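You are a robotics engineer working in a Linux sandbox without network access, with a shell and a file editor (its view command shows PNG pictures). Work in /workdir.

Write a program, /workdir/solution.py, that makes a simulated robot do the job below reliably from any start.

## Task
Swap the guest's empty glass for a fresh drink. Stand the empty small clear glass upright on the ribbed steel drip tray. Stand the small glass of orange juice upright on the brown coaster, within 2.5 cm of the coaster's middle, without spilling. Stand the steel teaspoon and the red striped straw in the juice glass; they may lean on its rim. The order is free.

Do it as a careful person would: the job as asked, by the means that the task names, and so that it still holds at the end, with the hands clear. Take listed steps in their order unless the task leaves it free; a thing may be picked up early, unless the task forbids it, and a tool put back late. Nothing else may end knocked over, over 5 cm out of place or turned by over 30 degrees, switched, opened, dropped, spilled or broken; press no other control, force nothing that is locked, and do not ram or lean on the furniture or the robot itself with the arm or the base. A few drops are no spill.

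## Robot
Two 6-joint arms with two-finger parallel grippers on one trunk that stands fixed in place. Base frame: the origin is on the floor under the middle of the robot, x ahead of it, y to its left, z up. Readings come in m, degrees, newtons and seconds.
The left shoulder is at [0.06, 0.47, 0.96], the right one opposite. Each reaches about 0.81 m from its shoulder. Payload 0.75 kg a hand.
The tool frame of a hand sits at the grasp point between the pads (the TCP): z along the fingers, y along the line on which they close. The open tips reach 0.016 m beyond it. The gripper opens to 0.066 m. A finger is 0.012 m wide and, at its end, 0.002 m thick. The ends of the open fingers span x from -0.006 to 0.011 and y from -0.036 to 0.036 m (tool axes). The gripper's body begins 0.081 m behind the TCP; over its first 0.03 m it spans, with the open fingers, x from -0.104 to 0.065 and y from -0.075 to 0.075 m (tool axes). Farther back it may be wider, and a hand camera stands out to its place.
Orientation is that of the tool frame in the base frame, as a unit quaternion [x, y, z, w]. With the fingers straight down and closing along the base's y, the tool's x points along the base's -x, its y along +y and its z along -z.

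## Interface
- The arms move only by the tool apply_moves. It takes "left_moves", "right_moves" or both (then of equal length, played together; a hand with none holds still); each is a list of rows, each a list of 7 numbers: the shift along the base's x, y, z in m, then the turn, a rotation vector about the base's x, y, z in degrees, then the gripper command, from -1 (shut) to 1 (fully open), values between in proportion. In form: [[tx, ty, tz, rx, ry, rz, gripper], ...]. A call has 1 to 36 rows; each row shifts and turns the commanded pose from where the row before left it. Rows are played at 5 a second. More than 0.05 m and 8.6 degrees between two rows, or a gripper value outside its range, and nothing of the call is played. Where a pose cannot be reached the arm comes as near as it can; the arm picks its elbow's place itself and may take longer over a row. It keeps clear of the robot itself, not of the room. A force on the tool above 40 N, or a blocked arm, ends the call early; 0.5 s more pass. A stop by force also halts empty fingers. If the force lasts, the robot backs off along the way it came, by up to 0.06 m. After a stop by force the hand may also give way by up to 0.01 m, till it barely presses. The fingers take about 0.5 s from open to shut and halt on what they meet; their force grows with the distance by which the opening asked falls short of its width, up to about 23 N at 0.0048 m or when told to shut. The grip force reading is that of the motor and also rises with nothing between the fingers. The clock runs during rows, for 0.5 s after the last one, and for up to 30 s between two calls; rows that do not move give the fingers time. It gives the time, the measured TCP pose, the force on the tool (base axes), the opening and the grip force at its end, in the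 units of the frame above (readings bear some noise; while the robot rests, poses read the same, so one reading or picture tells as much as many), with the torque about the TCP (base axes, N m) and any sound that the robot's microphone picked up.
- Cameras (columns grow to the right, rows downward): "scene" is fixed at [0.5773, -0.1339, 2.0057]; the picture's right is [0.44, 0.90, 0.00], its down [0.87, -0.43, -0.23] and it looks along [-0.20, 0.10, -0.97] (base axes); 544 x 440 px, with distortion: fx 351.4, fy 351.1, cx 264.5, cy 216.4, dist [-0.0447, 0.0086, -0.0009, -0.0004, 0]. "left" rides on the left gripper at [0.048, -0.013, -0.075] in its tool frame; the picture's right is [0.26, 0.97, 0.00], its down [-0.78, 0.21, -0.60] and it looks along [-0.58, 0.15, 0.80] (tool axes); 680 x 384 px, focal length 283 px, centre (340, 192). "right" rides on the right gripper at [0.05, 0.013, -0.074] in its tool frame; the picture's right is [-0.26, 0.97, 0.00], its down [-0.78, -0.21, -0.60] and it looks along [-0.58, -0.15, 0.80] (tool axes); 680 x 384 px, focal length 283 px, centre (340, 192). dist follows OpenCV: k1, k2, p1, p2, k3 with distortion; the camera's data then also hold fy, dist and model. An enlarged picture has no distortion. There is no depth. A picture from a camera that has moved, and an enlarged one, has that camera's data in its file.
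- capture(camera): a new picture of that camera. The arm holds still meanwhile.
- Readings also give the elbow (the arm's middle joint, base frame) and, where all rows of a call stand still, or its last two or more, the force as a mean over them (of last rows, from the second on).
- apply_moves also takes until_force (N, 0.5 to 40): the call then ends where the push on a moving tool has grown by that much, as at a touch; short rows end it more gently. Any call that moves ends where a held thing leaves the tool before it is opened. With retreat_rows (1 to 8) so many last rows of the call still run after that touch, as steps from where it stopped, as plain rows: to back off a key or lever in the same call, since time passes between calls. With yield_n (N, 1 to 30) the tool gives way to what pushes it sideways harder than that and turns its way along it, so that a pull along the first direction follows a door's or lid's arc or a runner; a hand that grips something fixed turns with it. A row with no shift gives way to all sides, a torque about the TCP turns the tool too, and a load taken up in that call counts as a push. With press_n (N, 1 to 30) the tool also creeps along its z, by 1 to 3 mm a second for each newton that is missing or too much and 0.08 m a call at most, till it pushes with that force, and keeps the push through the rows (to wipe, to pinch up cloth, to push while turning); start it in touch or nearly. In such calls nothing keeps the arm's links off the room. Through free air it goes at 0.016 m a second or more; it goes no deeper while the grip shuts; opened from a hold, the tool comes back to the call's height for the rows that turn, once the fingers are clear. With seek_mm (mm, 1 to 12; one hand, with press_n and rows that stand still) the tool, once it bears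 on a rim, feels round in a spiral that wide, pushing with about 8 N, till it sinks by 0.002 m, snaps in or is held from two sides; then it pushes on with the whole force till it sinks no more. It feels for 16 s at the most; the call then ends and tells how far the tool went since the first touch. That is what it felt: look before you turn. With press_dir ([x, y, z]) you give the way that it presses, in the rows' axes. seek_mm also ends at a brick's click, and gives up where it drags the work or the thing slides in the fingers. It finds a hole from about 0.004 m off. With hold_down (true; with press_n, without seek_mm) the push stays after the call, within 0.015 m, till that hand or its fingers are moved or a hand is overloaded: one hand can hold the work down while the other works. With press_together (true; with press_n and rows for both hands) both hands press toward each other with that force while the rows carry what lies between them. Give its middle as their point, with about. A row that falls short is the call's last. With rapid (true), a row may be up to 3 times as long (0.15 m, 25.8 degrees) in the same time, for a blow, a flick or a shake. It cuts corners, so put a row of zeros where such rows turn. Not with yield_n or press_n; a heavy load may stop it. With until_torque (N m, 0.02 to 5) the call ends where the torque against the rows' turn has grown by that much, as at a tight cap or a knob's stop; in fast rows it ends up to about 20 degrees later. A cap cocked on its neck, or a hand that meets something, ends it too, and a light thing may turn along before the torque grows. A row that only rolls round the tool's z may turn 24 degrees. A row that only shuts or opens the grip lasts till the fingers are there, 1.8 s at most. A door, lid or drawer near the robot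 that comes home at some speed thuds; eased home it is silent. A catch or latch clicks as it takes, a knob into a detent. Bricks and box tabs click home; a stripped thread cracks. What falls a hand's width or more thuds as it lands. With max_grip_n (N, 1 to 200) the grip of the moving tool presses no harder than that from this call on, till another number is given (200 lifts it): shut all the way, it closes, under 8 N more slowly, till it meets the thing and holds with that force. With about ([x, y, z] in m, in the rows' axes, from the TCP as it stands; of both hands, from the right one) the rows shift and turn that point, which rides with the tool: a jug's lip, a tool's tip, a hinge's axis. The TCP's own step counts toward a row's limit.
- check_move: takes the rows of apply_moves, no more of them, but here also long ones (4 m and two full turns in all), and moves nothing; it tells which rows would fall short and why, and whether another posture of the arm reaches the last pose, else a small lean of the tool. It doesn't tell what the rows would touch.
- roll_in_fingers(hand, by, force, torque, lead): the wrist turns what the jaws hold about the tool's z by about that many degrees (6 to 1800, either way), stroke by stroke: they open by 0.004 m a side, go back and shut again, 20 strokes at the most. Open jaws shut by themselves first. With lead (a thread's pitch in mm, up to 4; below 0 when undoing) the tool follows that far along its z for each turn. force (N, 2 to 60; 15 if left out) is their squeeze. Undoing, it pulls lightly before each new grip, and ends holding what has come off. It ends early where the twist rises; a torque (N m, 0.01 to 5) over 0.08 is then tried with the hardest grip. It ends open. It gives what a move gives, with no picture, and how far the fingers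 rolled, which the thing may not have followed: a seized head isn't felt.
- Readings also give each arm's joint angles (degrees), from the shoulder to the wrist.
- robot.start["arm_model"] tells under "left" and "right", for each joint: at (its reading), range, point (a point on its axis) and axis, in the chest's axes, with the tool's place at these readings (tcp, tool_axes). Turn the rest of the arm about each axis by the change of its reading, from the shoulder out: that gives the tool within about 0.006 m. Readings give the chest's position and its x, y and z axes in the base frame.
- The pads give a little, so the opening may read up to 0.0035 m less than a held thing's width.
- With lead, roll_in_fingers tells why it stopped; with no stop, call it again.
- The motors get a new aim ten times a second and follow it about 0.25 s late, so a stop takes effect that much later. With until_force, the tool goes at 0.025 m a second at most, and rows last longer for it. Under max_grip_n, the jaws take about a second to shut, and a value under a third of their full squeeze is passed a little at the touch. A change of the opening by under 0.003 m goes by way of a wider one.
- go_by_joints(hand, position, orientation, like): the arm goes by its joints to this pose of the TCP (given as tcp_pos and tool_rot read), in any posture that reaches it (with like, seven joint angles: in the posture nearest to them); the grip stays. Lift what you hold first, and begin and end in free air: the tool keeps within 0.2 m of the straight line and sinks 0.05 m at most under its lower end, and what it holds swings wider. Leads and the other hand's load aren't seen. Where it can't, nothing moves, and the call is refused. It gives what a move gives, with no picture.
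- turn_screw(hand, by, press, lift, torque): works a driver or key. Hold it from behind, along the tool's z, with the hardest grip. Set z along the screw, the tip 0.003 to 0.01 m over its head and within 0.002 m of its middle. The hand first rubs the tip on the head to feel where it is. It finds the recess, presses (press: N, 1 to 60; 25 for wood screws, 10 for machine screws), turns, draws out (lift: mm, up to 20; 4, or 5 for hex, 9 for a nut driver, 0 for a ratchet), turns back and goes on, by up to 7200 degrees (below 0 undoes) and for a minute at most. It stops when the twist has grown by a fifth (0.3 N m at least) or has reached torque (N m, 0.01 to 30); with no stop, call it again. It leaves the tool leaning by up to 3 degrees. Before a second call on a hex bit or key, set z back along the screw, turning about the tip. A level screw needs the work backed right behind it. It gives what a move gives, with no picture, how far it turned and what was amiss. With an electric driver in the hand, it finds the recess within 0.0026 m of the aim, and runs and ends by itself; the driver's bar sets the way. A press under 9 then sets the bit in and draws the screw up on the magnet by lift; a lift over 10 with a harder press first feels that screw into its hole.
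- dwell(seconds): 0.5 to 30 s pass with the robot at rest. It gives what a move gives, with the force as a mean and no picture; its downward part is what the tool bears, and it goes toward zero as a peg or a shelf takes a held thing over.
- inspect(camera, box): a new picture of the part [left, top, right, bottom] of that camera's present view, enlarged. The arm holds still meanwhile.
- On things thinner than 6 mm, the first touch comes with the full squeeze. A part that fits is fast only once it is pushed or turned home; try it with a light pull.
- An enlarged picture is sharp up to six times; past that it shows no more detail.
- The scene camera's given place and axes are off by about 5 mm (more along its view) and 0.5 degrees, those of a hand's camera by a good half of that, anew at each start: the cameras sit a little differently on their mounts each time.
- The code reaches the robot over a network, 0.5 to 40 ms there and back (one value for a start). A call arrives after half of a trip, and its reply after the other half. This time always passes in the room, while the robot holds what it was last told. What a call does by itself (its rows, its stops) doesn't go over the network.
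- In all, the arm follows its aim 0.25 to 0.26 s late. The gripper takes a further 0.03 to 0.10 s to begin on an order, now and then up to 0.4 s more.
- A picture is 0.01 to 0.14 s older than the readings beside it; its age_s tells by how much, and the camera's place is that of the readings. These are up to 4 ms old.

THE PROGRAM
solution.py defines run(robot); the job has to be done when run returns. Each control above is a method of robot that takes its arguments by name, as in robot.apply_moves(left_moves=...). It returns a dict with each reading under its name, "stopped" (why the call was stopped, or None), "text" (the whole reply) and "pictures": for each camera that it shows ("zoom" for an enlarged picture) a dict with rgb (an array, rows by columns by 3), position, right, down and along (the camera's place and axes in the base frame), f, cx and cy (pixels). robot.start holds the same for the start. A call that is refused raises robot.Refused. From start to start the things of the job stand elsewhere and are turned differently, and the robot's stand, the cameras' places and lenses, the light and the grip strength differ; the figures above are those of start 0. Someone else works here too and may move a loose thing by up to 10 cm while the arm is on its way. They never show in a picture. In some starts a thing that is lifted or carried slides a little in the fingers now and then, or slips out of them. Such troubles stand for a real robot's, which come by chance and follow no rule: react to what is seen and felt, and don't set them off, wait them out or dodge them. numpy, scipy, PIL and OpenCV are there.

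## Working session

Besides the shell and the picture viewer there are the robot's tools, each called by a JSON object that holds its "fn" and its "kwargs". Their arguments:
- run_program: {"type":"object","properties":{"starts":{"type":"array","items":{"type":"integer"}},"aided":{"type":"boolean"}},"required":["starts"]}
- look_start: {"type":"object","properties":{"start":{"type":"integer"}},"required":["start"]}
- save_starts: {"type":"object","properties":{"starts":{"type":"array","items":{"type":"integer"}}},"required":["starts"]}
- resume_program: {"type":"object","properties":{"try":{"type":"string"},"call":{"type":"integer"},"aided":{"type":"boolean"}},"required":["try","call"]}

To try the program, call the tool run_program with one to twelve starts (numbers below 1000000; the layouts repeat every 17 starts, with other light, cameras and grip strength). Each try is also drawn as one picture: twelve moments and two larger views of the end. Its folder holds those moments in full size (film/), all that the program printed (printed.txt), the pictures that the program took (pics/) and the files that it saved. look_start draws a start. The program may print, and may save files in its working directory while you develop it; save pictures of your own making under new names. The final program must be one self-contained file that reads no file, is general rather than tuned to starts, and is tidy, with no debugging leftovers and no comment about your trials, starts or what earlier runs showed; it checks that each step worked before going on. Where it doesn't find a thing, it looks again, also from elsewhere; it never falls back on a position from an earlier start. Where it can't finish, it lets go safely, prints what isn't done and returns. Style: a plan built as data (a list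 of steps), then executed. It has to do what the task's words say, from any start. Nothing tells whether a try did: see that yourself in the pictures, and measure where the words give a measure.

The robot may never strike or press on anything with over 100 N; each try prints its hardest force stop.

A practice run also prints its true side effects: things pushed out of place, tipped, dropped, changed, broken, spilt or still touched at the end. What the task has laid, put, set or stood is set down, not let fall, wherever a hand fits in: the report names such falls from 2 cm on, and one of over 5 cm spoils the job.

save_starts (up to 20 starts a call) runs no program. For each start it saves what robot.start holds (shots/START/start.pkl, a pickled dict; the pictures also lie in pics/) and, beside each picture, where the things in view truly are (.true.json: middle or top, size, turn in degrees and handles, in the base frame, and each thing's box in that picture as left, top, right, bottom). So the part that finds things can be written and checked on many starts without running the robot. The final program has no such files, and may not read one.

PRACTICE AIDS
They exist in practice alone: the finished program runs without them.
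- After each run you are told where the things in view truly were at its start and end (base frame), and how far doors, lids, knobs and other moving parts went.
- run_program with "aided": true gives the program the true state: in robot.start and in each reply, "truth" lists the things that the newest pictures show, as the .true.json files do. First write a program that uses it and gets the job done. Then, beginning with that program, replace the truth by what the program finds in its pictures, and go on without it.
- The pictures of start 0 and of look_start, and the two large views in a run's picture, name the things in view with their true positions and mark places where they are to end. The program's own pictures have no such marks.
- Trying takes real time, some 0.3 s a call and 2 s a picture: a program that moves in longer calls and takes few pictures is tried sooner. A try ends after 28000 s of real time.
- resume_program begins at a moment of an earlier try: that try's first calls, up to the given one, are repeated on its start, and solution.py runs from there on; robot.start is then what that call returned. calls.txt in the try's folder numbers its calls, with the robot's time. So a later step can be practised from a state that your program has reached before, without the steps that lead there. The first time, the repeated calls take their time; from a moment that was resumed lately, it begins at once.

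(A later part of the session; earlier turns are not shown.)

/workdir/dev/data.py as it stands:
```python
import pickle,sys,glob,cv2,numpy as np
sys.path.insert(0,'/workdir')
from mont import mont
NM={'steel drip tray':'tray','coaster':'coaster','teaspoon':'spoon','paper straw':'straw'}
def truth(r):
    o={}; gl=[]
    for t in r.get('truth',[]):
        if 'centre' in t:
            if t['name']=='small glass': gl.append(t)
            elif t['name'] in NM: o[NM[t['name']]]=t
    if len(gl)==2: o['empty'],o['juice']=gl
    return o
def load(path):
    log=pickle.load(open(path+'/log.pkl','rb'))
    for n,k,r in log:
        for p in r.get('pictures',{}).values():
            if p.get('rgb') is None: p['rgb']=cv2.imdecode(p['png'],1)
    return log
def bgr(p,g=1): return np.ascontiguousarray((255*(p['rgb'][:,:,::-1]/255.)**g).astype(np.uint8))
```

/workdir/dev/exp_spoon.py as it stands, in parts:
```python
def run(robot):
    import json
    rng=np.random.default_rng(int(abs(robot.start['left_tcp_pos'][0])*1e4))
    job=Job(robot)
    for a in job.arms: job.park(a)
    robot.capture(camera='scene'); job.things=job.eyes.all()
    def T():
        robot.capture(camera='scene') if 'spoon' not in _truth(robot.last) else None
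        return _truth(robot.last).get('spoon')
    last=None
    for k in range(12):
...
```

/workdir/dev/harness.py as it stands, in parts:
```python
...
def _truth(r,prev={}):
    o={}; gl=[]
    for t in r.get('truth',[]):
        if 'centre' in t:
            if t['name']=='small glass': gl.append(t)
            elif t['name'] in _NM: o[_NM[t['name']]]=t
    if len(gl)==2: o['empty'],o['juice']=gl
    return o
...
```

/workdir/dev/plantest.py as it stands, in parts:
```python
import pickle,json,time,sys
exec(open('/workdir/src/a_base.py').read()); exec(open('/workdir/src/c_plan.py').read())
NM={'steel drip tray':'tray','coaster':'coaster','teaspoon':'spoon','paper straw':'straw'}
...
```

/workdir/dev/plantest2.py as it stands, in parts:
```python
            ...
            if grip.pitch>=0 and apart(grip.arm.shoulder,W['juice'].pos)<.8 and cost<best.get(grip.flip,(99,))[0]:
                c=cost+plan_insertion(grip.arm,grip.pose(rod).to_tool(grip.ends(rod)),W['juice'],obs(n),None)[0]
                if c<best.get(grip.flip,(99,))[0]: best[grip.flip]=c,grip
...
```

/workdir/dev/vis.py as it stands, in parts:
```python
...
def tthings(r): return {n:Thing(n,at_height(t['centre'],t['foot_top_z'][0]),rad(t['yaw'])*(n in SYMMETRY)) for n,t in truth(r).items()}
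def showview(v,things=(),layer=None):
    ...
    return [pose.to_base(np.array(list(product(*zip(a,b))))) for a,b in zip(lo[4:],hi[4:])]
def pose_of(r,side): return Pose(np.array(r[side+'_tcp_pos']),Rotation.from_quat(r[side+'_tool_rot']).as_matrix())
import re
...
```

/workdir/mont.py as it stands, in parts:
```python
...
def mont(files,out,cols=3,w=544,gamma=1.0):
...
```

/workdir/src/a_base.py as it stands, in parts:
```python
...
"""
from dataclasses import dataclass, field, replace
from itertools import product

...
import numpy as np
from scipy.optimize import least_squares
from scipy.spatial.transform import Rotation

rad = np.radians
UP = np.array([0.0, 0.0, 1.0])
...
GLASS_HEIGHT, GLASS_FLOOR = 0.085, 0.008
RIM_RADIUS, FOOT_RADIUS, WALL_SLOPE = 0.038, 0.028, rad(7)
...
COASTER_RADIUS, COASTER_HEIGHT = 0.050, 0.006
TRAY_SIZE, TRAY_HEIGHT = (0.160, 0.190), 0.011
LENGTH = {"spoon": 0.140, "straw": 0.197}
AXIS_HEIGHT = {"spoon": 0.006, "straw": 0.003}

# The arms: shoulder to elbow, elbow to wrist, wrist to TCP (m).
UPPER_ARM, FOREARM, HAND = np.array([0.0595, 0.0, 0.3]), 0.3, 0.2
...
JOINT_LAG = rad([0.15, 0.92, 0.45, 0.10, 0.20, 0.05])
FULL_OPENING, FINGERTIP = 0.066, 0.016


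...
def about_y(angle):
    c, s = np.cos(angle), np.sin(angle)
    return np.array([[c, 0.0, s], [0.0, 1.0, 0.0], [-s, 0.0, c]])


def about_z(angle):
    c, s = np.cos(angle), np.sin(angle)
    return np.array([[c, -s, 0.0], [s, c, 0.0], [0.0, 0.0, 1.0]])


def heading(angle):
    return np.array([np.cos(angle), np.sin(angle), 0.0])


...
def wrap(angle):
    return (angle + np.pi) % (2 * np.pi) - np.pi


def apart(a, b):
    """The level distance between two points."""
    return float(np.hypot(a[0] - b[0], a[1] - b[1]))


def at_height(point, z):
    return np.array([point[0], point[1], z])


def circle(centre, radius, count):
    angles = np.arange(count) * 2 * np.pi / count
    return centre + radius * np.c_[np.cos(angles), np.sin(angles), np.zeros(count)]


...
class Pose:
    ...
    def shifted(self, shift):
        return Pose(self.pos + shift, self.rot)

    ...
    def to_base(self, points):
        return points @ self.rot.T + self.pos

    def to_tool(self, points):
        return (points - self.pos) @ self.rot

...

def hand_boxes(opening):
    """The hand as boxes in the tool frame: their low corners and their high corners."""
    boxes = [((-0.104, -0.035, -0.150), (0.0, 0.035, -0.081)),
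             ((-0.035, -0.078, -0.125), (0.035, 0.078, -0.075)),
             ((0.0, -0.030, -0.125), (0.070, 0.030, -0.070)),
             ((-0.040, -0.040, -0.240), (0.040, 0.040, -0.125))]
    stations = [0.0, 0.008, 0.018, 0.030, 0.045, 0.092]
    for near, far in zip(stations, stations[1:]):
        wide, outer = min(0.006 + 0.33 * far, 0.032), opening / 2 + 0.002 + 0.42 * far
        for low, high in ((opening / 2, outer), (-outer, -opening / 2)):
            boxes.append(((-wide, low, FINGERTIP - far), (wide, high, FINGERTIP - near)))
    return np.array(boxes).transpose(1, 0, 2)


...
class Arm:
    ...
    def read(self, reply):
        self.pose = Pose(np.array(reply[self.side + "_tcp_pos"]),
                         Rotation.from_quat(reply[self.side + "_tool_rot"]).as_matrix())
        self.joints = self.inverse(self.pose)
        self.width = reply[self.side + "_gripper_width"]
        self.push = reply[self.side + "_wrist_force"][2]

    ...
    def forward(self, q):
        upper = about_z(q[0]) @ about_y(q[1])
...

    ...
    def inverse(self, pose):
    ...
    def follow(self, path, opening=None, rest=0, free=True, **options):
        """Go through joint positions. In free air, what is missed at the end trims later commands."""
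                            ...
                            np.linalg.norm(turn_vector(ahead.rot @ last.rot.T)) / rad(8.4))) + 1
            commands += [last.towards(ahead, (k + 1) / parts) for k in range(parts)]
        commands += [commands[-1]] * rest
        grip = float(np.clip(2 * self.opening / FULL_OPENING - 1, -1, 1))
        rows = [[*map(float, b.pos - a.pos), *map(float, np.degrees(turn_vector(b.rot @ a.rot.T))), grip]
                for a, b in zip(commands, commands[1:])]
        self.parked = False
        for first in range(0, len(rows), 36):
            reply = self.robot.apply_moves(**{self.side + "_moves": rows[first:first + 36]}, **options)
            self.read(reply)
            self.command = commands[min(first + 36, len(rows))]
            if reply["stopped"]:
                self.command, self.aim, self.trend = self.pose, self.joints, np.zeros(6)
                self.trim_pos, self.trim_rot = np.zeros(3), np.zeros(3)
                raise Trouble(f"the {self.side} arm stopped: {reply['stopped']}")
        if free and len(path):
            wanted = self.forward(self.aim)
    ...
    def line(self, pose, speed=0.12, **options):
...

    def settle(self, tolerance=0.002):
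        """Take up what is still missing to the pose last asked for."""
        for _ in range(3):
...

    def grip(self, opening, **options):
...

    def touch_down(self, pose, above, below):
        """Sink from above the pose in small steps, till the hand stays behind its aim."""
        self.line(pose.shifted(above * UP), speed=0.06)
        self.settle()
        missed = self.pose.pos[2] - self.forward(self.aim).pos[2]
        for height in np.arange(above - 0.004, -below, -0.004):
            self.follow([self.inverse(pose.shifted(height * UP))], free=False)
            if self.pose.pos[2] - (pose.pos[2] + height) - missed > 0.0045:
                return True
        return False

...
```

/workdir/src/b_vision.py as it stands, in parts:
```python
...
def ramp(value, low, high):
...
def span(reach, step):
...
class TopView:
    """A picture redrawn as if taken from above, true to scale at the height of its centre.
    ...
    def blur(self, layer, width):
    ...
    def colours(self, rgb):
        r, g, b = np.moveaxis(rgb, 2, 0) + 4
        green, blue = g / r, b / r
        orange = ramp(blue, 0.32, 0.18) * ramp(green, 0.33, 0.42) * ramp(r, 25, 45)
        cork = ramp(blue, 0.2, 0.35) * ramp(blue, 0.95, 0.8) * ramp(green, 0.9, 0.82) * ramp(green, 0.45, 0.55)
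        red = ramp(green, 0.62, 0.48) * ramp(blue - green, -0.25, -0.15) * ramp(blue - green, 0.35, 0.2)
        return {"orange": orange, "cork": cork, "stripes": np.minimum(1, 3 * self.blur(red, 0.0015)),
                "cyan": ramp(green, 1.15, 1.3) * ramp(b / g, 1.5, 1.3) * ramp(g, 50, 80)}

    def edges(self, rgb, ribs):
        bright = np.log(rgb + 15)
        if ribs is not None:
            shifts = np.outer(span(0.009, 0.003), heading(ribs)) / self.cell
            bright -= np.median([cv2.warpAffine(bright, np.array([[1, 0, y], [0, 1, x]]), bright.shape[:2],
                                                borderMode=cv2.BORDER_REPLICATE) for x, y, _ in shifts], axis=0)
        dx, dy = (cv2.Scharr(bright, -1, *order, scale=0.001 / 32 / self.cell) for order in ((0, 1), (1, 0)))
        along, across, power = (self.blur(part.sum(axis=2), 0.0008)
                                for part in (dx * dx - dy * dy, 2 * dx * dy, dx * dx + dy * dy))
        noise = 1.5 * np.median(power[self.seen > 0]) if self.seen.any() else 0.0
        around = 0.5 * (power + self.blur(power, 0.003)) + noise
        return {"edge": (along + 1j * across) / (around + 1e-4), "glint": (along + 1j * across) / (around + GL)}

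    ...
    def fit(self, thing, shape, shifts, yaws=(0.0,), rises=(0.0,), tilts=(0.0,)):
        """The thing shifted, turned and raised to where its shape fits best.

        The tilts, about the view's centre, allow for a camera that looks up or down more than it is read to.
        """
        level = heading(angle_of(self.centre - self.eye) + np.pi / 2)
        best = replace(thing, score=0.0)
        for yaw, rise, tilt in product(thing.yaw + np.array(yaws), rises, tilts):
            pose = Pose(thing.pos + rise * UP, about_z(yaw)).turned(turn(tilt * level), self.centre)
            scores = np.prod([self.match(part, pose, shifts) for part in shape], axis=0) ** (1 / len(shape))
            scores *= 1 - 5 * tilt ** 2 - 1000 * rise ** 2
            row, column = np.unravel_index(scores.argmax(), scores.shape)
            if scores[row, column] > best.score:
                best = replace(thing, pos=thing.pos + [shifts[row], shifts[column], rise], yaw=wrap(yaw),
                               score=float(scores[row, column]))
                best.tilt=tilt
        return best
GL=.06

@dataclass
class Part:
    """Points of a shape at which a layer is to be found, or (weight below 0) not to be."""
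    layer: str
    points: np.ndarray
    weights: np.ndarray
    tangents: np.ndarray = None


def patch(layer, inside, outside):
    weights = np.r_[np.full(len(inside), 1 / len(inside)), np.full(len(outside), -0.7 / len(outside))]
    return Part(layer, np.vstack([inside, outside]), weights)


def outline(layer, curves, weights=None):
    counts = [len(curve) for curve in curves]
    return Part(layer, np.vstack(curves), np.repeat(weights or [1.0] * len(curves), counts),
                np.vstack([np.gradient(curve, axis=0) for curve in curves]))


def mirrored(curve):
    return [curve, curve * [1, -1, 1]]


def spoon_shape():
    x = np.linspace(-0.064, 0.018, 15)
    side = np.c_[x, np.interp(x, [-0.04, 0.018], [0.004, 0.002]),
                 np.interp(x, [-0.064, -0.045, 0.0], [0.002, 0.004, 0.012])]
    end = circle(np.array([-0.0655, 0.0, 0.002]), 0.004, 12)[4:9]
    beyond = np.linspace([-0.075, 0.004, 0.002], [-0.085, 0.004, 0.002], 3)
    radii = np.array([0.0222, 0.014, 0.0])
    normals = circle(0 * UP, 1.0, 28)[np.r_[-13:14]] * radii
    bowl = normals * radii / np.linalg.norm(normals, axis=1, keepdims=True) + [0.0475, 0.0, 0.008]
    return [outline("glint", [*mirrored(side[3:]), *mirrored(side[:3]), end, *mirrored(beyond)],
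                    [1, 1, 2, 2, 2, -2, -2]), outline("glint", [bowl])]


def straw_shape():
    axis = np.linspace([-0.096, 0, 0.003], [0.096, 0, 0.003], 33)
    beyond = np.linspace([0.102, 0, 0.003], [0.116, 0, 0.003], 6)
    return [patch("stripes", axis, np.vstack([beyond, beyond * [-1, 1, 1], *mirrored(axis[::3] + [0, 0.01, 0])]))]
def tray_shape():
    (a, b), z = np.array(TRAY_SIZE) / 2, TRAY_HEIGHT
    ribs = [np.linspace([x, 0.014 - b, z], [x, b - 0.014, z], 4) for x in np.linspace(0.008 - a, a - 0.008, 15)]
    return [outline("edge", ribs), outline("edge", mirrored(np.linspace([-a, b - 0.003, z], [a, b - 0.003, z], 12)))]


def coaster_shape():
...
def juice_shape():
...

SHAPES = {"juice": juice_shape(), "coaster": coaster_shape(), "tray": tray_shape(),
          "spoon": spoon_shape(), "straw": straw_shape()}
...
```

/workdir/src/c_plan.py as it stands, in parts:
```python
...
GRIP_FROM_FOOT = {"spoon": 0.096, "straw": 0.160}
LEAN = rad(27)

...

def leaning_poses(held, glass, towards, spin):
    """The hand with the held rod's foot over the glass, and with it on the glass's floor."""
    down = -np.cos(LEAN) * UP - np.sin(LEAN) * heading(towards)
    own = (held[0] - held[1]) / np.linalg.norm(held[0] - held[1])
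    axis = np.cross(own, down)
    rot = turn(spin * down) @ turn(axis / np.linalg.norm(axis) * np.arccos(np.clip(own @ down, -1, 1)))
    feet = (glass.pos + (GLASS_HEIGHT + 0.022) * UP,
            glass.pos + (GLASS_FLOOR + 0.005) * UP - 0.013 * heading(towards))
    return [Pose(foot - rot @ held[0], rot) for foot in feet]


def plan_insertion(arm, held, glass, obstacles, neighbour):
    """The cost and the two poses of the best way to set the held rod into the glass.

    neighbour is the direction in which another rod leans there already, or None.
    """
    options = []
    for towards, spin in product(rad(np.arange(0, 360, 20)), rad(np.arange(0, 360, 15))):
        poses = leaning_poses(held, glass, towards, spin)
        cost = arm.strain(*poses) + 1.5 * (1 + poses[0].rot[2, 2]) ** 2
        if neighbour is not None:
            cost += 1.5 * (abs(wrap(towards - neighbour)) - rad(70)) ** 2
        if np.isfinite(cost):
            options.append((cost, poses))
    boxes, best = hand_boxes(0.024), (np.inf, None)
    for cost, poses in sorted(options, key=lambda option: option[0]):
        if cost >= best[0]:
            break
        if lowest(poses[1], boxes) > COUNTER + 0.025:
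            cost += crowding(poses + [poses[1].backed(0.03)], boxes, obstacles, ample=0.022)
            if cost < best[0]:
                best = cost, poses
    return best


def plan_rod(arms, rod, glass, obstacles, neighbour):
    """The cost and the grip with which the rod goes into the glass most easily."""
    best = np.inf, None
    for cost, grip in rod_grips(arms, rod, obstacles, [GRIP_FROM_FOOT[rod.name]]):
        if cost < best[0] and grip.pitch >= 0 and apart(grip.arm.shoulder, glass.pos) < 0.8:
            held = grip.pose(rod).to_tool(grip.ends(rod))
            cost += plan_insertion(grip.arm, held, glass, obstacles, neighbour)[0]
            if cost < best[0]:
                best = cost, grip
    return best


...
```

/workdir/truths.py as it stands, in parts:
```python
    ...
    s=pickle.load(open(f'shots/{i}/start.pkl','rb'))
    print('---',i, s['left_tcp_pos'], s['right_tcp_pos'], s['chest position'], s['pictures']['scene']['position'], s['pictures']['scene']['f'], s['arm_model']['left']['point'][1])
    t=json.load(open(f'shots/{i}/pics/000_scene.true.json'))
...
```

```bash
cd /workdir && cat dev/exp_eval.py; python3 - <<'E'
import json,glob,numpy as np
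R=[json.loads(l) for f in sorted(glob.glob('runs/007_start*/exp.txt')) for l in open(f)]
for want in (.088,.098,.106,.116):
    rs=[r for r in R if r['want']==want and 'lift' in r and abs(r['roll'])<10 and r['touch'][1]>8]
    w=np.array([r['lift'][0]*1e3 for r in rs])
    print(want,len(rs),'miss',(w<.6).sum(),'rolled',((w>=.6)&(w<3.5)).sum(), np.sort(w).round(1))
    d=[]
    for r in rs:
        if 'high' in r and r['high'][1]:
            t=r['high'][1]; e=np.array(r['high'][2]); d.append((t['tilt'], round(1e3*(t['foot_top_z'][0]-e[:,2].min()))))
    print('   ',d)
print([ (round(r['touch'][1]),round(1e3*(r['touch'][0]-r['touch'][2])),round(r['lift'][0]*1e3,1)) for r in R if 'lift' in r and r['touch'][1]<=10])
print(np.percentile([r['touch'][1] for r in R if 'touch' in r],[0,10,25,50,75,90,100]))
print(np.percentile([r['touch'][0]-r['touch'][2] for r in R if 'touch' in r],[0,10,25,50,75,90,100]))
E
```

```text
import json,glob,sys,numpy as np,collections
rows=[]
for f in sorted(glob.glob(f'runs/{sys.argv[1]}_start*/exp.txt')):
    for l in open(f):
        r=json.loads(l); r['s']=f.split('start')[1][:2]; rows.append(r)
for r in sorted(rows,key=lambda r:(r['want'],r['force'],r['pitch'])):
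    s=f"{r['s']} {r['want']} F{r['force']} p{r['pitch']} r{r['roll']} f{int(r['flip'])} t0={r['t0']['tilt']}"
    if 'ease' in r: s+=f" F{r['touch'][1]:.0f}>{r['ease'][1]:.0f} dz{(r['ease'][0]-r['touch'][0])*1e3:.0f}"
    if 'shut' in r: s+=f" w{r['shut'][0]*1e3:.1f}"
    k='high' if 'high' in r else 'lift'
    if k in r:
        w,t,m=r[k]; s+=f">{w*1e3:.1f} tilt{t['tilt']} dz{(t['centre'][2]-np.mean(m,0)[2])*1e3:.0f}"
    if 'trouble' in r: s+=' T:'+r['trouble'][22:75]
    print(s)
0.088 38 miss 0 rolled 3 [1.7 2.  2.3 5.2 5.5 5.5 5.6 5.6 5.6 5.7 5.8 5.8 5.8 5.9 5.9 6.  6.  6.
 6.  6.  6.1 6.1 6.1 6.1 6.1 6.2 6.3 6.3 6.4 6.4 6.4 6.4 6.4 6.6 6.6 6.7
 6.7 6.7]
    [(4, -6), (1, -8), (7, -12), (80, -16), (2, -5), (7, -3), (6, -2), (6, -4), (6, -5), (5, -5), (8, -8), (18, -16), (21, -8), (7, -6), (5, -5), (13, -8), (16, -10), (17, -8), (18, -7), (5, -7), (0, -8), (1, -9), (10, -9), (6, -8), (17, -7), (86, -26), (5, -7), (21, -6), (2, -2), (9, -8), (2, -6), (2, -6), (7, -5), (8, -5), (11, -6), (11, -3), (10, -4), (76, -21)]
0.098 38 miss 1 rolled 3 [0.  1.8 1.8 2.2 6.1 6.2 6.2 6.3 6.3 6.3 6.4 6.4 6.5 6.5 6.5 6.6 6.6 6.6
 6.7 6.7 6.8 6.8 6.8 6.8 6.8 6.9 6.9 6.9 6.9 6.9 7.  7.  7.1 7.1 7.1 7.4
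 7.4 7.6]
    [(6, -9), (5, -13), (6, -9), (5, -8), (4, -11), (1, -5), (4, -5), (6, -5), (6, -4), (1, -17), (85, -13), (10, -6), (3, -6), (16, -9), (19, -9), (14, -5), (93, -13), (8, -6), (13, -4), (5, -4), (6, -4), (4, -10), (2, -7), (1, -10), (3, -11), (1, -7), (15, -9), (6, -8), (0, -14), (6, -6), (11, -11), (4, -6), (6, -6), (22, -4), (92, -19), (16, -8), (1, -9)]
0.106 29 miss 1 rolled 5 [0.  1.3 1.3 1.7 1.7 2.  6.5 6.7 6.7 6.7 6.8 6.8 6.9 6.9 7.  7.  7.1 7.2
 7.2 7.2 7.3 7.3 7.3 7.3 7.4 7.5 7.5 7.6 7.9]
    [(3, -8), (4, -11), (2, -4), (3, -8), (1, -7), (1, -7), (85, -19), (5, -10), (16, -6), (11, -8), (87, -11), (2, -10), (5, -8), (5, -8), (2, -7), (5, -9), (5, -8), (20, -10), (75, -14), (3, -3), (6, -6), (6, -7), (82, -20), (6, -5), (16, -5), (92, -20), (13, -7), (16, -9)]
0.116 22 miss 9 rolled 3 [0.  0.  0.  0.  0.1 0.1 0.1 0.1 0.3 1.4 1.7 1.9 7.2 7.3 7.5 7.5 7.7 7.7
 7.9 8.2 8.2 8.3]
    [(6, -11), (3, -3), (79, -19), (0, -9), (16, -36), (1, -9), (4, -10), (6, -7), (85, -20), (84, -12), (9, -4), (5, -11), (16, -5)]
[(5, 7, 0.0), (9, 1, 1.4), (1, 7, 0.0), (5, 0, 5.8), (4, 6, 0.0), (5, 2, 5.5), (1, -2, 6.6), (6, 1, 0.0), (8, 8, 0.0), (7, 8, 0.1)]
[ 0.7   12.46  15.25  17.9   19.625 20.67  22.9  ]
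[-0.00435641 -0.00163069 -0.000625    0.0004064   0.00230884  0.00490102
  0.01452972]
```

```bash
cd /workdir && python3 - <<'E'
import re
s=open('src/c_plan.py').read()
s=s.replace('LEAN = rad(27)','LEAN = {"spoon": rad(20), "straw": rad(27)}\nFOOT_ASIDE = {"spoon": 0.008, "straw": 0.013}')
s=s.replace('def leaning_poses(held, glass, towards, spin):','def leaning_poses(name, held, glass, towards, spin):')
s=s.replace('down = -np.cos(LEAN) * UP - np.sin(LEAN) * heading(towards)','down = -np.cos(LEAN[name]) * UP - np.sin(LEAN[name]) * heading(towards)')
s=s.replace('- 0.013 * heading(towards))','- FOOT_ASIDE[name] * heading(towards))')
s=s.replace('def plan_insertion(arm, held,','def plan_insertion(arm, name, held,')
s=s.replace('leaning_poses(held, glass','leaning_poses(name, held, glass')
s=s.replace('plan_insertion(grip.arm, held,','plan_insertion(grip.arm, rod.name, held,').replace('plan_insertion(arm, held,','plan_insertion(arm, rod.name, held,')
s=s.replace('boxes, obstacles, ample=0.022)','boxes, obstacles, least=0.004, ample=0.018)')
open('src/c_plan.py','w').write(s)
E
sed -i 's/plan_insertion(grip.arm,grip/plan_insertion(grip.arm,n,grip/' dev/plantest2.py; time python3 dev/plantest2.py
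```

```text
0 cam[ 0.58 -0.13  2.01] glass [0.499 0.14 ]: spoon [f1 r c8.1 p20 r21] | straw [f0 r c2.3 p30 r7] [f1 r c2.7 p30 r7] | 
1 cam[0.37 0.32 2.08] glass [0.46  0.144]: spoon  | straw [f0 r c1.5 p30 r0] [f1 r c1.8 p30 r0] | 
2 cam[ 0.48 -0.01  1.98] glass [0.46  0.256]: spoon [f0 l c1.2 p30 r-7] [f1 l c1.5 p30 r-7] | straw  | 
3 cam[0.66 0.43 1.89] glass [0.41  0.264]: spoon [f0 l c4.3 p20 r-21] [f1 l c4.7 p20 r-21] | straw  | 
4 cam[0.4  0.31 2.11] glass [0.46  0.156]: spoon [f0 r c7.7 p30 r-21] [f1 r c7.8 p20 r-21] | straw [f0 r c1.7 p20 r0] [f1 r c2.0 p20 r0] | 
5 cam[0.31 0.28 2.08] glass [ 0.46  -0.014]: spoon [f0 r c3.9 p10 r-14] [f1 r c3.7 p10 r-14] | straw [f0 r c0.6 p20 r0] [f1 r c1.1 p20 r0] | 
6 cam[0.17 0.25 2.08] glass [0.46  0.093]: spoon [f0 r c2.4 p20 r0] [f1 r c3.9 p30 r7] | straw [f0 r c1.2 p20 r0] [f1 r c1.9 p30 r0] | 
7 cam[0.48 0.08 1.93] glass [0.41  0.021]: spoon  | straw [f0 r c0.6 p20 r0] [f1 r c0.9 p20 r0] | 
8 cam[0.38 0.36 1.97] glass [ 0.41  -0.003]: spoon [f0 r c4.5 p10 r-21] [f1 r c4.8 p10 r-21] | straw [f0 r c0.5 p20 r0] [f1 r c0.8 p20 r0] | 
9 cam[ 0.36 -0.11  1.9 ] glass [0.41  0.178]: spoon [f0 l c1.3 p30 r0] [f1 l c2.9 p30 r7] | straw [f0 r c1.7 p20 r0] [f1 r c1.9 p30 r0] | 
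10 cam[0.62 0.39 1.96] glass [0.585 0.14 ]: spoon  | straw  | 
11 cam[0.57 0.17 1.97] glass [0.46  0.249]: spoon  | straw  | 
12 cam[0.78 0.27 2.23] glass [0.375 0.14 ]: spoon [f0 r c6.7 p10 r-21] [f1 r c6.9 p10 r-21] | straw [f0 r c1.0 p20 r0] [f1 r c1.6 p20 r0] | 
13 cam[0.16 0.04 2.1 ] glass [ 0.46  -0.045]: spoon [f0 r c0.8 p20 r0] [f1 r c1.4 p30 r0] | straw [f0 r c0.5 p20 r0] [f1 r c0.8 p20 r0] | 
14 cam[ 0.37 -0.34  1.95] glass [ 0.41 -0.03]: spoon [f0 r c0.8 p20 r0] [f1 r c1.3 p30 r0] | straw [f0 r c0.4 p20 r0] [f1 r c2.1 p30 r-7] | 
15 cam[0.49 0.02 2.12] glass [ 0.46  -0.006]: spoon [f0 r c0.8 p20 r0] [f1 r c1.1 p20 r0] | straw [f0 r c0.6 p20 r0] [f1 r c0.9 p10 r0] | 
16 cam[0.56 0.2  2.02] glass [0.46  0.135]: spoon [f0 r c3.3 p30 r0] [f1 r c3.5 p30 r0] | straw [f0 r c1.5 p30 r0] [f1 r c1.8 p30 r0] | 
real	0m22.930s
user	0m23.014s
sys	0m0.116s
```

```bash
cd /workdir && cat > /tmp/t1.py <<'E'
exec(open('dev/vis.py').read())
ims=[]
for s in range(17,29):
    log=load(f'runs/006_start{s}')
    z=[r for n,k,r in log if n=='inspect' and k['camera']=='scene'][-1]
    T=tthings(z); v=TopView(z['pictures']['zoom'],T['juice'].pos+.085*UP,.11,.0005)
    ims.append(showview(v))
mont(ims,'/tmp/m.png',4,440)
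E
python3 /tmp/t1.py
```

```text
(no output)
```

View /tmp/m.png

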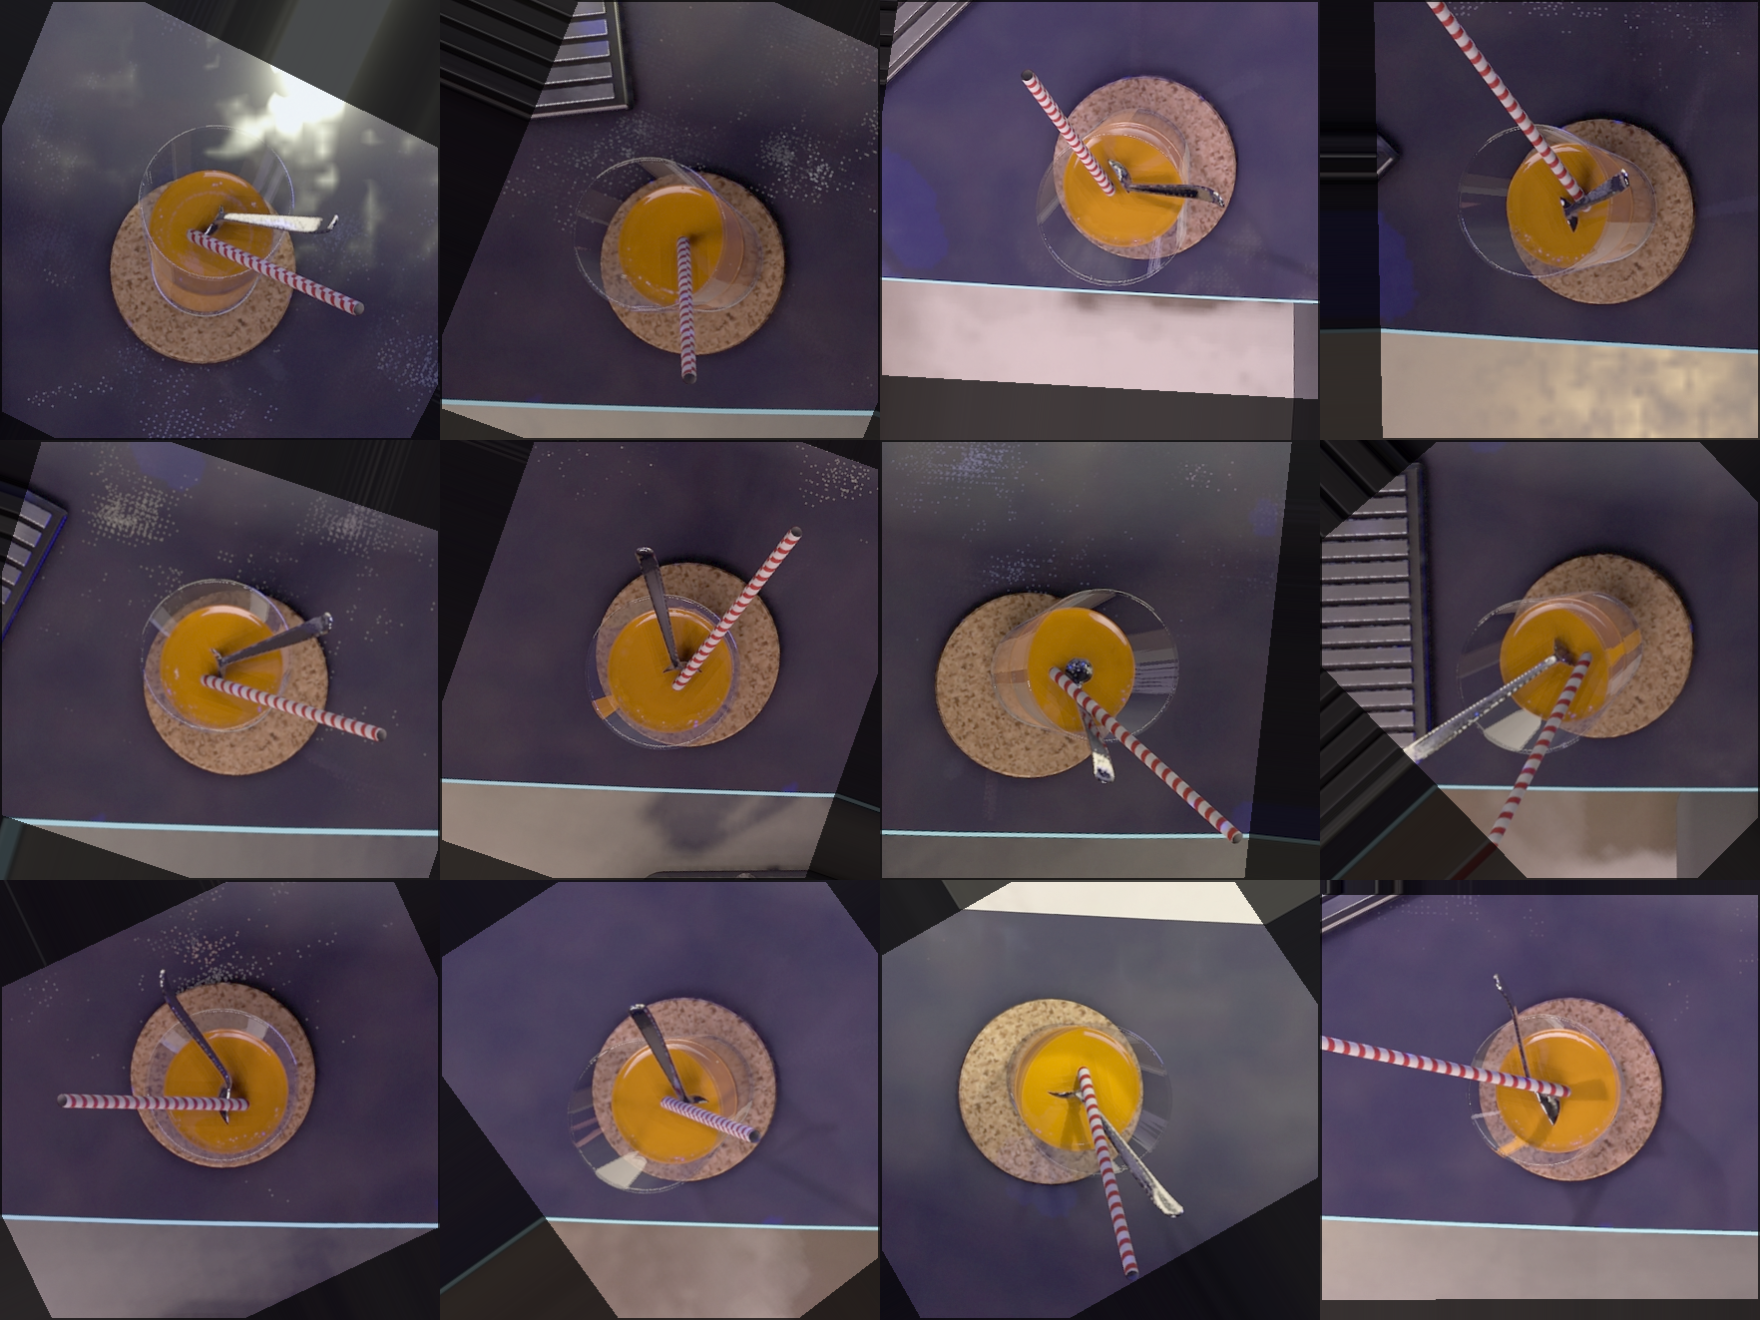

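```bash
cd /workdir && cp -r src /tmp/src_old && python3 - <<'E'
s=open('src/a_base.py').read()
s=s.replace("from dataclasses import dataclass, field, replace\n","from contextlib import suppress\nfrom dataclasses import dataclass, replace\n")
s=s.replace("from scipy.optimize import least_squares\n","from scipy.spatial import Delaunay\n")
s=s.replace('''AXIS_HEIGHT = {"spoon": 0.006, "straw": 0.003}
''','''AXIS_HEIGHT = {"spoon": 0.006, "straw": 0.003}
HEIGHT = {"tray": TRAY_HEIGHT, "coaster": COASTER_HEIGHT}
''').replace("TRAY_SIZE, TRAY_HEIGHT = (0.160, 0.190), 0.011","TRAY_SIZE, TRAY_HEIGHT = np.array([0.160, 0.190]), 0.011")
s=s.replace('''FULL_OPENING, FINGERTIP = 0.066, 0.016
''','''FULL_OPENING, FINGERTIP, THINNEST_HOLD = 0.066, 0.016, 0.0006
HAND_CAMERA = np.array([0.05, 0.0, -0.074])
''')
a=s.index('@dataclass\nclass Thing:'); b=s.index('def hand_boxes')
s=s[:a]+'''@dataclass
class Thing:
    """pos is the middle of its underside, and yaw points to a lying rod's foot (the spoon's bowl).

    A rod that stands in the glass has the glass's pos, and leans towards its yaw.
    """
    name: str
    pos: np.ndarray
    yaw: float = 0.0
    standing: bool = False
    score: float = 0.0
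    tilt: float = 0.0

    @property
    def pose(self):
        return Pose(self.pos, about_z(self.yaw))

    def points(self):
        """Points on its outside, for keeping clear of it."""
        if self.standing:
            points = leaning_axis(0.0, LENGTH[self.name], 20)
        elif self.name == "straw":
            points = np.outer(np.linspace(-0.5, 0.5, 25), [LENGTH["straw"], 0, 0]) + 0.006 * UP
        elif self.name == "spoon":
            handle = np.outer(np.linspace(-0.5, 0.5, 18), [LENGTH["spoon"], 0, 0])
            points = np.vstack([handle, circle(np.array([0.047, 0, 0]), 0.015, 10)]) + 0.012 * UP
        elif self.name == "coaster":
            points = np.vstack([circle(COASTER_HEIGHT * UP, COASTER_RADIUS * k, 24) for k in (0.5, 1)])
        elif self.name == "tray":
            points = np.array(list(product(*np.linspace(-TRAY_SIZE / 2, TRAY_SIZE / 2, 11).T, [TRAY_HEIGHT])))
        else:
            points = np.vstack([circle(k * GLASS_HEIGHT * UP, FOOT_RADIUS + k * (RIM_RADIUS - FOOT_RADIUS), 20)
                                for k in np.linspace(0, 1, 6)])
        return self.pose.to_base(points)

    def inset(self, point):
        """How far within the edge of this tray or coaster the point lies."""
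        if self.name == "tray":
            return float((TRAY_SIZE / 2 - abs(self.pose.to_tool(point)[:2])).min())
        return COASTER_RADIUS - apart(self.pos, point)


def leaning_axis(first, last, count):
    """Points of a rod that rests in a glass and leans on its rim, by their distance from the rod's foot."""
    return np.array([-0.022, 0, GLASS_FLOOR]) + np.outer(np.linspace(first, last, count), about_y(rad(35)) @ UP)


'''+s[b:]
a=s.index('    def touch_down(')
s=s[:a]+'''    def holds(self):
        return self.opening == 0 and self.width > THINNEST_HOLD

    def touch_down(self, pose, above, below, push=-np.inf):
        """Sink from above the pose in small steps till the hand stalls with that push, then take the push off."""
        self.line(pose.shifted(above * UP), speed=0.06)
        self.settle()
        missed = self.pose.pos[2] - self.forward(self.aim).pos[2]
        for height in np.arange(above - 0.004, -below, -0.004):
            self.follow([self.inverse(pose.shifted(height * UP))], free=False)
            behind = self.pose.pos[2] - (pose.pos[2] + height) - missed
            if behind > (0.0045 if self.push > push else 0.014):
                break
        self.aim, self.trend = self.joints, np.zeros(6)
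        self.follow([self.aim], free=False)
        for _ in range(3):
            if self.push > 2:
                self.trim_pos = self.trim_pos + 0.003 * UP
                self.follow([self.aim], free=False)
'''
open('src/a_base.py','w').write(s)

s=open('src/b_vision.py').read()
s=s.replace('''        return {"orange": orange, "cork": cork, "stripes": np.minimum(1, 3 * self.blur(red, 0.0015)),
                "cyan": ramp(green, 1.15, 1.3) * ramp(b / g, 1.5, 1.3) * ramp(g, 50, 80)}''','''        stripes = np.minimum(1, 3 * self.blur(red, 0.0015))
        return {"orange": orange, "cork": cork, "stripes": stripes, "dull": 1 - np.maximum(orange, stripes)}''')
s=s.replace("(around + GL)","(around + 0.06)").replace("GL=.06\n","")
s=s.replace('''                               score=float(scores[row, column]))
                best.tilt=tilt
''','''                               score=float(scores[row, column]), tilt=tilt)
''')
s=s.replace("(a, b), z = np.array(TRAY_SIZE) / 2","(a, b), z = TRAY_SIZE / 2")
a=s.index('SHAPES = {')
s=s[:a]+'''def leaning_shape(name):
    over_juice = leaning_axis(0.047, 0.072, 8)
    if name == "straw":
        axis = leaning_axis(0.048, 0.190, 25)
        return [patch("stripes", axis, np.vstack(mirrored(axis + [0, 0.01, 0]))),
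                patch("stripes", over_juice, leaning_axis(0.0, 0.02, 5))]
    return [patch("dull", over_juice, np.vstack(mirrored(over_juice + [0, 0.008, 0]))),
            outline("edge", mirrored(leaning_axis(0.055, 0.135, 14) + [0, 0.0025, 0]))]


SHAPES = {"juice": juice_shape(), "coaster": coaster_shape(), "tray": tray_shape(),
          "spoon": spoon_shape(), "straw": straw_shape()}
SYMMETRY = {"spoon": rad(360), "straw": rad(180), "tray": rad(180)}
EXTENT = {"tray": 0.13, "coaster": 0.06, "juice": 0.07, "empty": 0.07, "straw": 0.12, "spoon": 0.09}
'''
open('src/b_vision.py','w').write(s)
E
ls /tmp/hand.pkl; sed -i 's/def pose_of/def pose_of/' dev/vis.py; cat > /tmp/t2.py <<'E'
exec(open('dev/vis.py').read())
ims=[]
for s in range(17,29):
    log=load(f'runs/006_start{s}'); out=[]
    for i,(n,k,r) in enumerate(log):
        if n=='inspect' and k['camera']=='scene' and i>40 and log[i-1][0]=='apply_moves' and max(log[i-1][2]['left_tcp_pos'][0],log[i-1][2]['right_tcp_pos'][0])<.3:
            T=tthings(r); tr=truth(r)
            if 'juice' not in tr:
                g=[t for t in r['truth'] if t['name']=='small glass' and 'centre' in t]
                if not g or 'coaster' not in tr: continue
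                g=min(g,key=lambda t:apart(t['centre'],tr['coaster']['centre'])); pos=at_height(g['centre'],.906)
            else: pos=T['juice'].pos
            v=TopView(r['pictures']['zoom'],pos+.045*UP,.15,.0008)
            j=v.fit(Thing('juice',pos),SHAPES['juice'],span(.02,.001))
            o=f'j{j.score:.2f}'
            for name in('spoon','straw'):
                f=v.fit(Thing(name,j.pos,standing=True),leaning_shape(name),span(.012,.002),span(np.pi,rad(5)))
                t=tr.get(name); ins=bool(t and t['foot_top_z'][1]>.98)
                o+=f' {name}{"+" if ins else "-"}{f.score:.2f}'+(f'({np.degrees(wrap(f.yaw-rad(t["yaw"])+np.pi)):.0f})' if ins else '')
            out.append(o)
    print(s,' | '.join(out))
E
python3 /tmp/t2.py
```

```text
/tmp/hand.pkl
17 j0.72 spoon-0.38 straw-0.57 | j0.71 spoon-0.47 straw-0.55 | j0.65 spoon+0.95(-7) straw-0.58 | j0.63 spoon+0.86(-6) straw+0.88(175)
18 j0.72 spoon-0.18 straw-0.43 | j0.73 spoon-0.17 straw-0.45 | j0.73 spoon-0.17 straw-0.44 | j0.73 spoon-0.18 straw-0.45 | j0.73 spoon-0.17 straw-0.44 | j0.73 spoon-0.17 straw-0.43 | j0.68 spoon-0.28 straw+0.59(-177)
19 j0.87 spoon-0.09 straw-0.21 | j0.87 spoon-0.09 straw-0.21 | j0.80 spoon+0.92(4) straw-0.16 | j0.80 spoon+0.92(4) straw-0.16 | j0.76 spoon+0.89(12) straw+0.96(179)
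20 j0.69 spoon-0.19 straw-0.25 | j0.67 spoon-0.21 straw-0.25 | j0.67 spoon-0.19 straw-0.25 | j0.69 spoon+0.89(-5) straw-0.40 | j0.69 spoon+0.88(-5) straw-0.33 | j0.63 spoon+0.74(-4) straw+0.87(179)
21 j0.84 spoon-0.16 straw-0.08 | j0.87 spoon-0.18 straw-0.08 | j0.87 spoon-0.17 straw-0.08 | j0.92 spoon+0.88(-2) straw-0.12 | j0.92 spoon+0.89(-2) straw-0.12 | j0.83 spoon+0.97(-6) straw+0.85(0)
22 j1.03 spoon-0.05 straw-0.11 | j1.02 spoon-0.05 straw-0.12 | j0.91 spoon+0.80(-2) straw-0.20 | j0.87 spoon+0.76(-2) straw+0.95(1)
23 j0.79 spoon-0.15 straw-0.12 | j0.72 spoon+0.87(5) straw-0.11 | j0.67 spoon+0.45(-10) straw+0.85(0)
24 j0.77 spoon-0.14 straw-0.40 | j0.78 spoon-0.13 straw-0.38 | j0.66 spoon+0.93(0) straw-0.43 | j0.62 spoon+0.88(0) straw+0.61(-64)
25 j0.91 spoon-0.04 straw-0.15 | j0.91 spoon-0.04 straw-0.16 | j0.91 spoon-0.04 straw-0.16 | j0.91 spoon-0.05 straw-0.14 | j0.89 spoon+0.60(18) straw-0.36 | j0.87 spoon+0.66(13) straw+0.75(0)
26 j0.83 spoon-0.10 straw-0.23 | j0.72 spoon+0.88(-10) straw-0.22 | j0.72 spoon+0.87(-10) straw-0.22 | j0.72 spoon+0.87(-10) straw-0.19 | j0.71 spoon+0.83(-83) straw+0.35(0)
27 j1.03 spoon-0.13 straw-0.03 | j1.03 spoon-0.12 straw-0.03 | j1.03 spoon-0.13 straw-0.03 | j0.90 spoon+1.00(2) straw-0.03 | j0.90 spoon+1.00(2) straw-0.03 | j0.87 spoon+0.74(-8) straw+0.81(7)
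28 j1.05 spoon-0.07 straw-0.07 | j1.06 spoon-0.05 straw-0.07 | j1.06 spoon-0.05 straw-0.08 | j1.06 spoon-0.06 straw-0.07 | j1.06 spoon-0.05 straw-0.07 | j0.97 spoon+0.69(-3) straw-0.26 | j0.97 spoon+0.69(-3) straw-0.25 | j0.93 spoon+0.53(-10) straw+0.82(-180)
```

```bash
cd /workdir && cat > /tmp/t3.py <<'E'
exec(open('dev/vis.py').read())
ims=[]
g=lambda a: np.ascontiguousarray(np.dstack([np.clip(a,0,1)*255]*3).astype(np.uint8)[::-1,::-1])
for s in (17,18,24,26):
    log=load(f'runs/006_start{s}')
    z=[r for n,k,r in log if n=='inspect' and k['camera']=='scene'][-1]
    T=tthings(z); v=TopView(z['pictures']['zoom'],T['juice'].pos+.085*UP,.11,.0008)
    rgb=v.blur(v.rgb.astype(np.float32),.0004); r,gg,b=np.moveaxis(rgb,2,0)+12
    red=np.log(r/gg); k=cv2.getStructuringElement(cv2.MORPH_ELLIPSE,(11,11))
    th=cv2.morphologyEx(red,cv2.MORPH_TOPHAT,k)
    ims+=[showview(v),g(v.layers['stripes']),g(v.layers['orange']),g(th/.8)]
mont(ims,'/tmp/m.png',4,330)
E
python3 /tmp/t3.py
```

```text
(no output)
```

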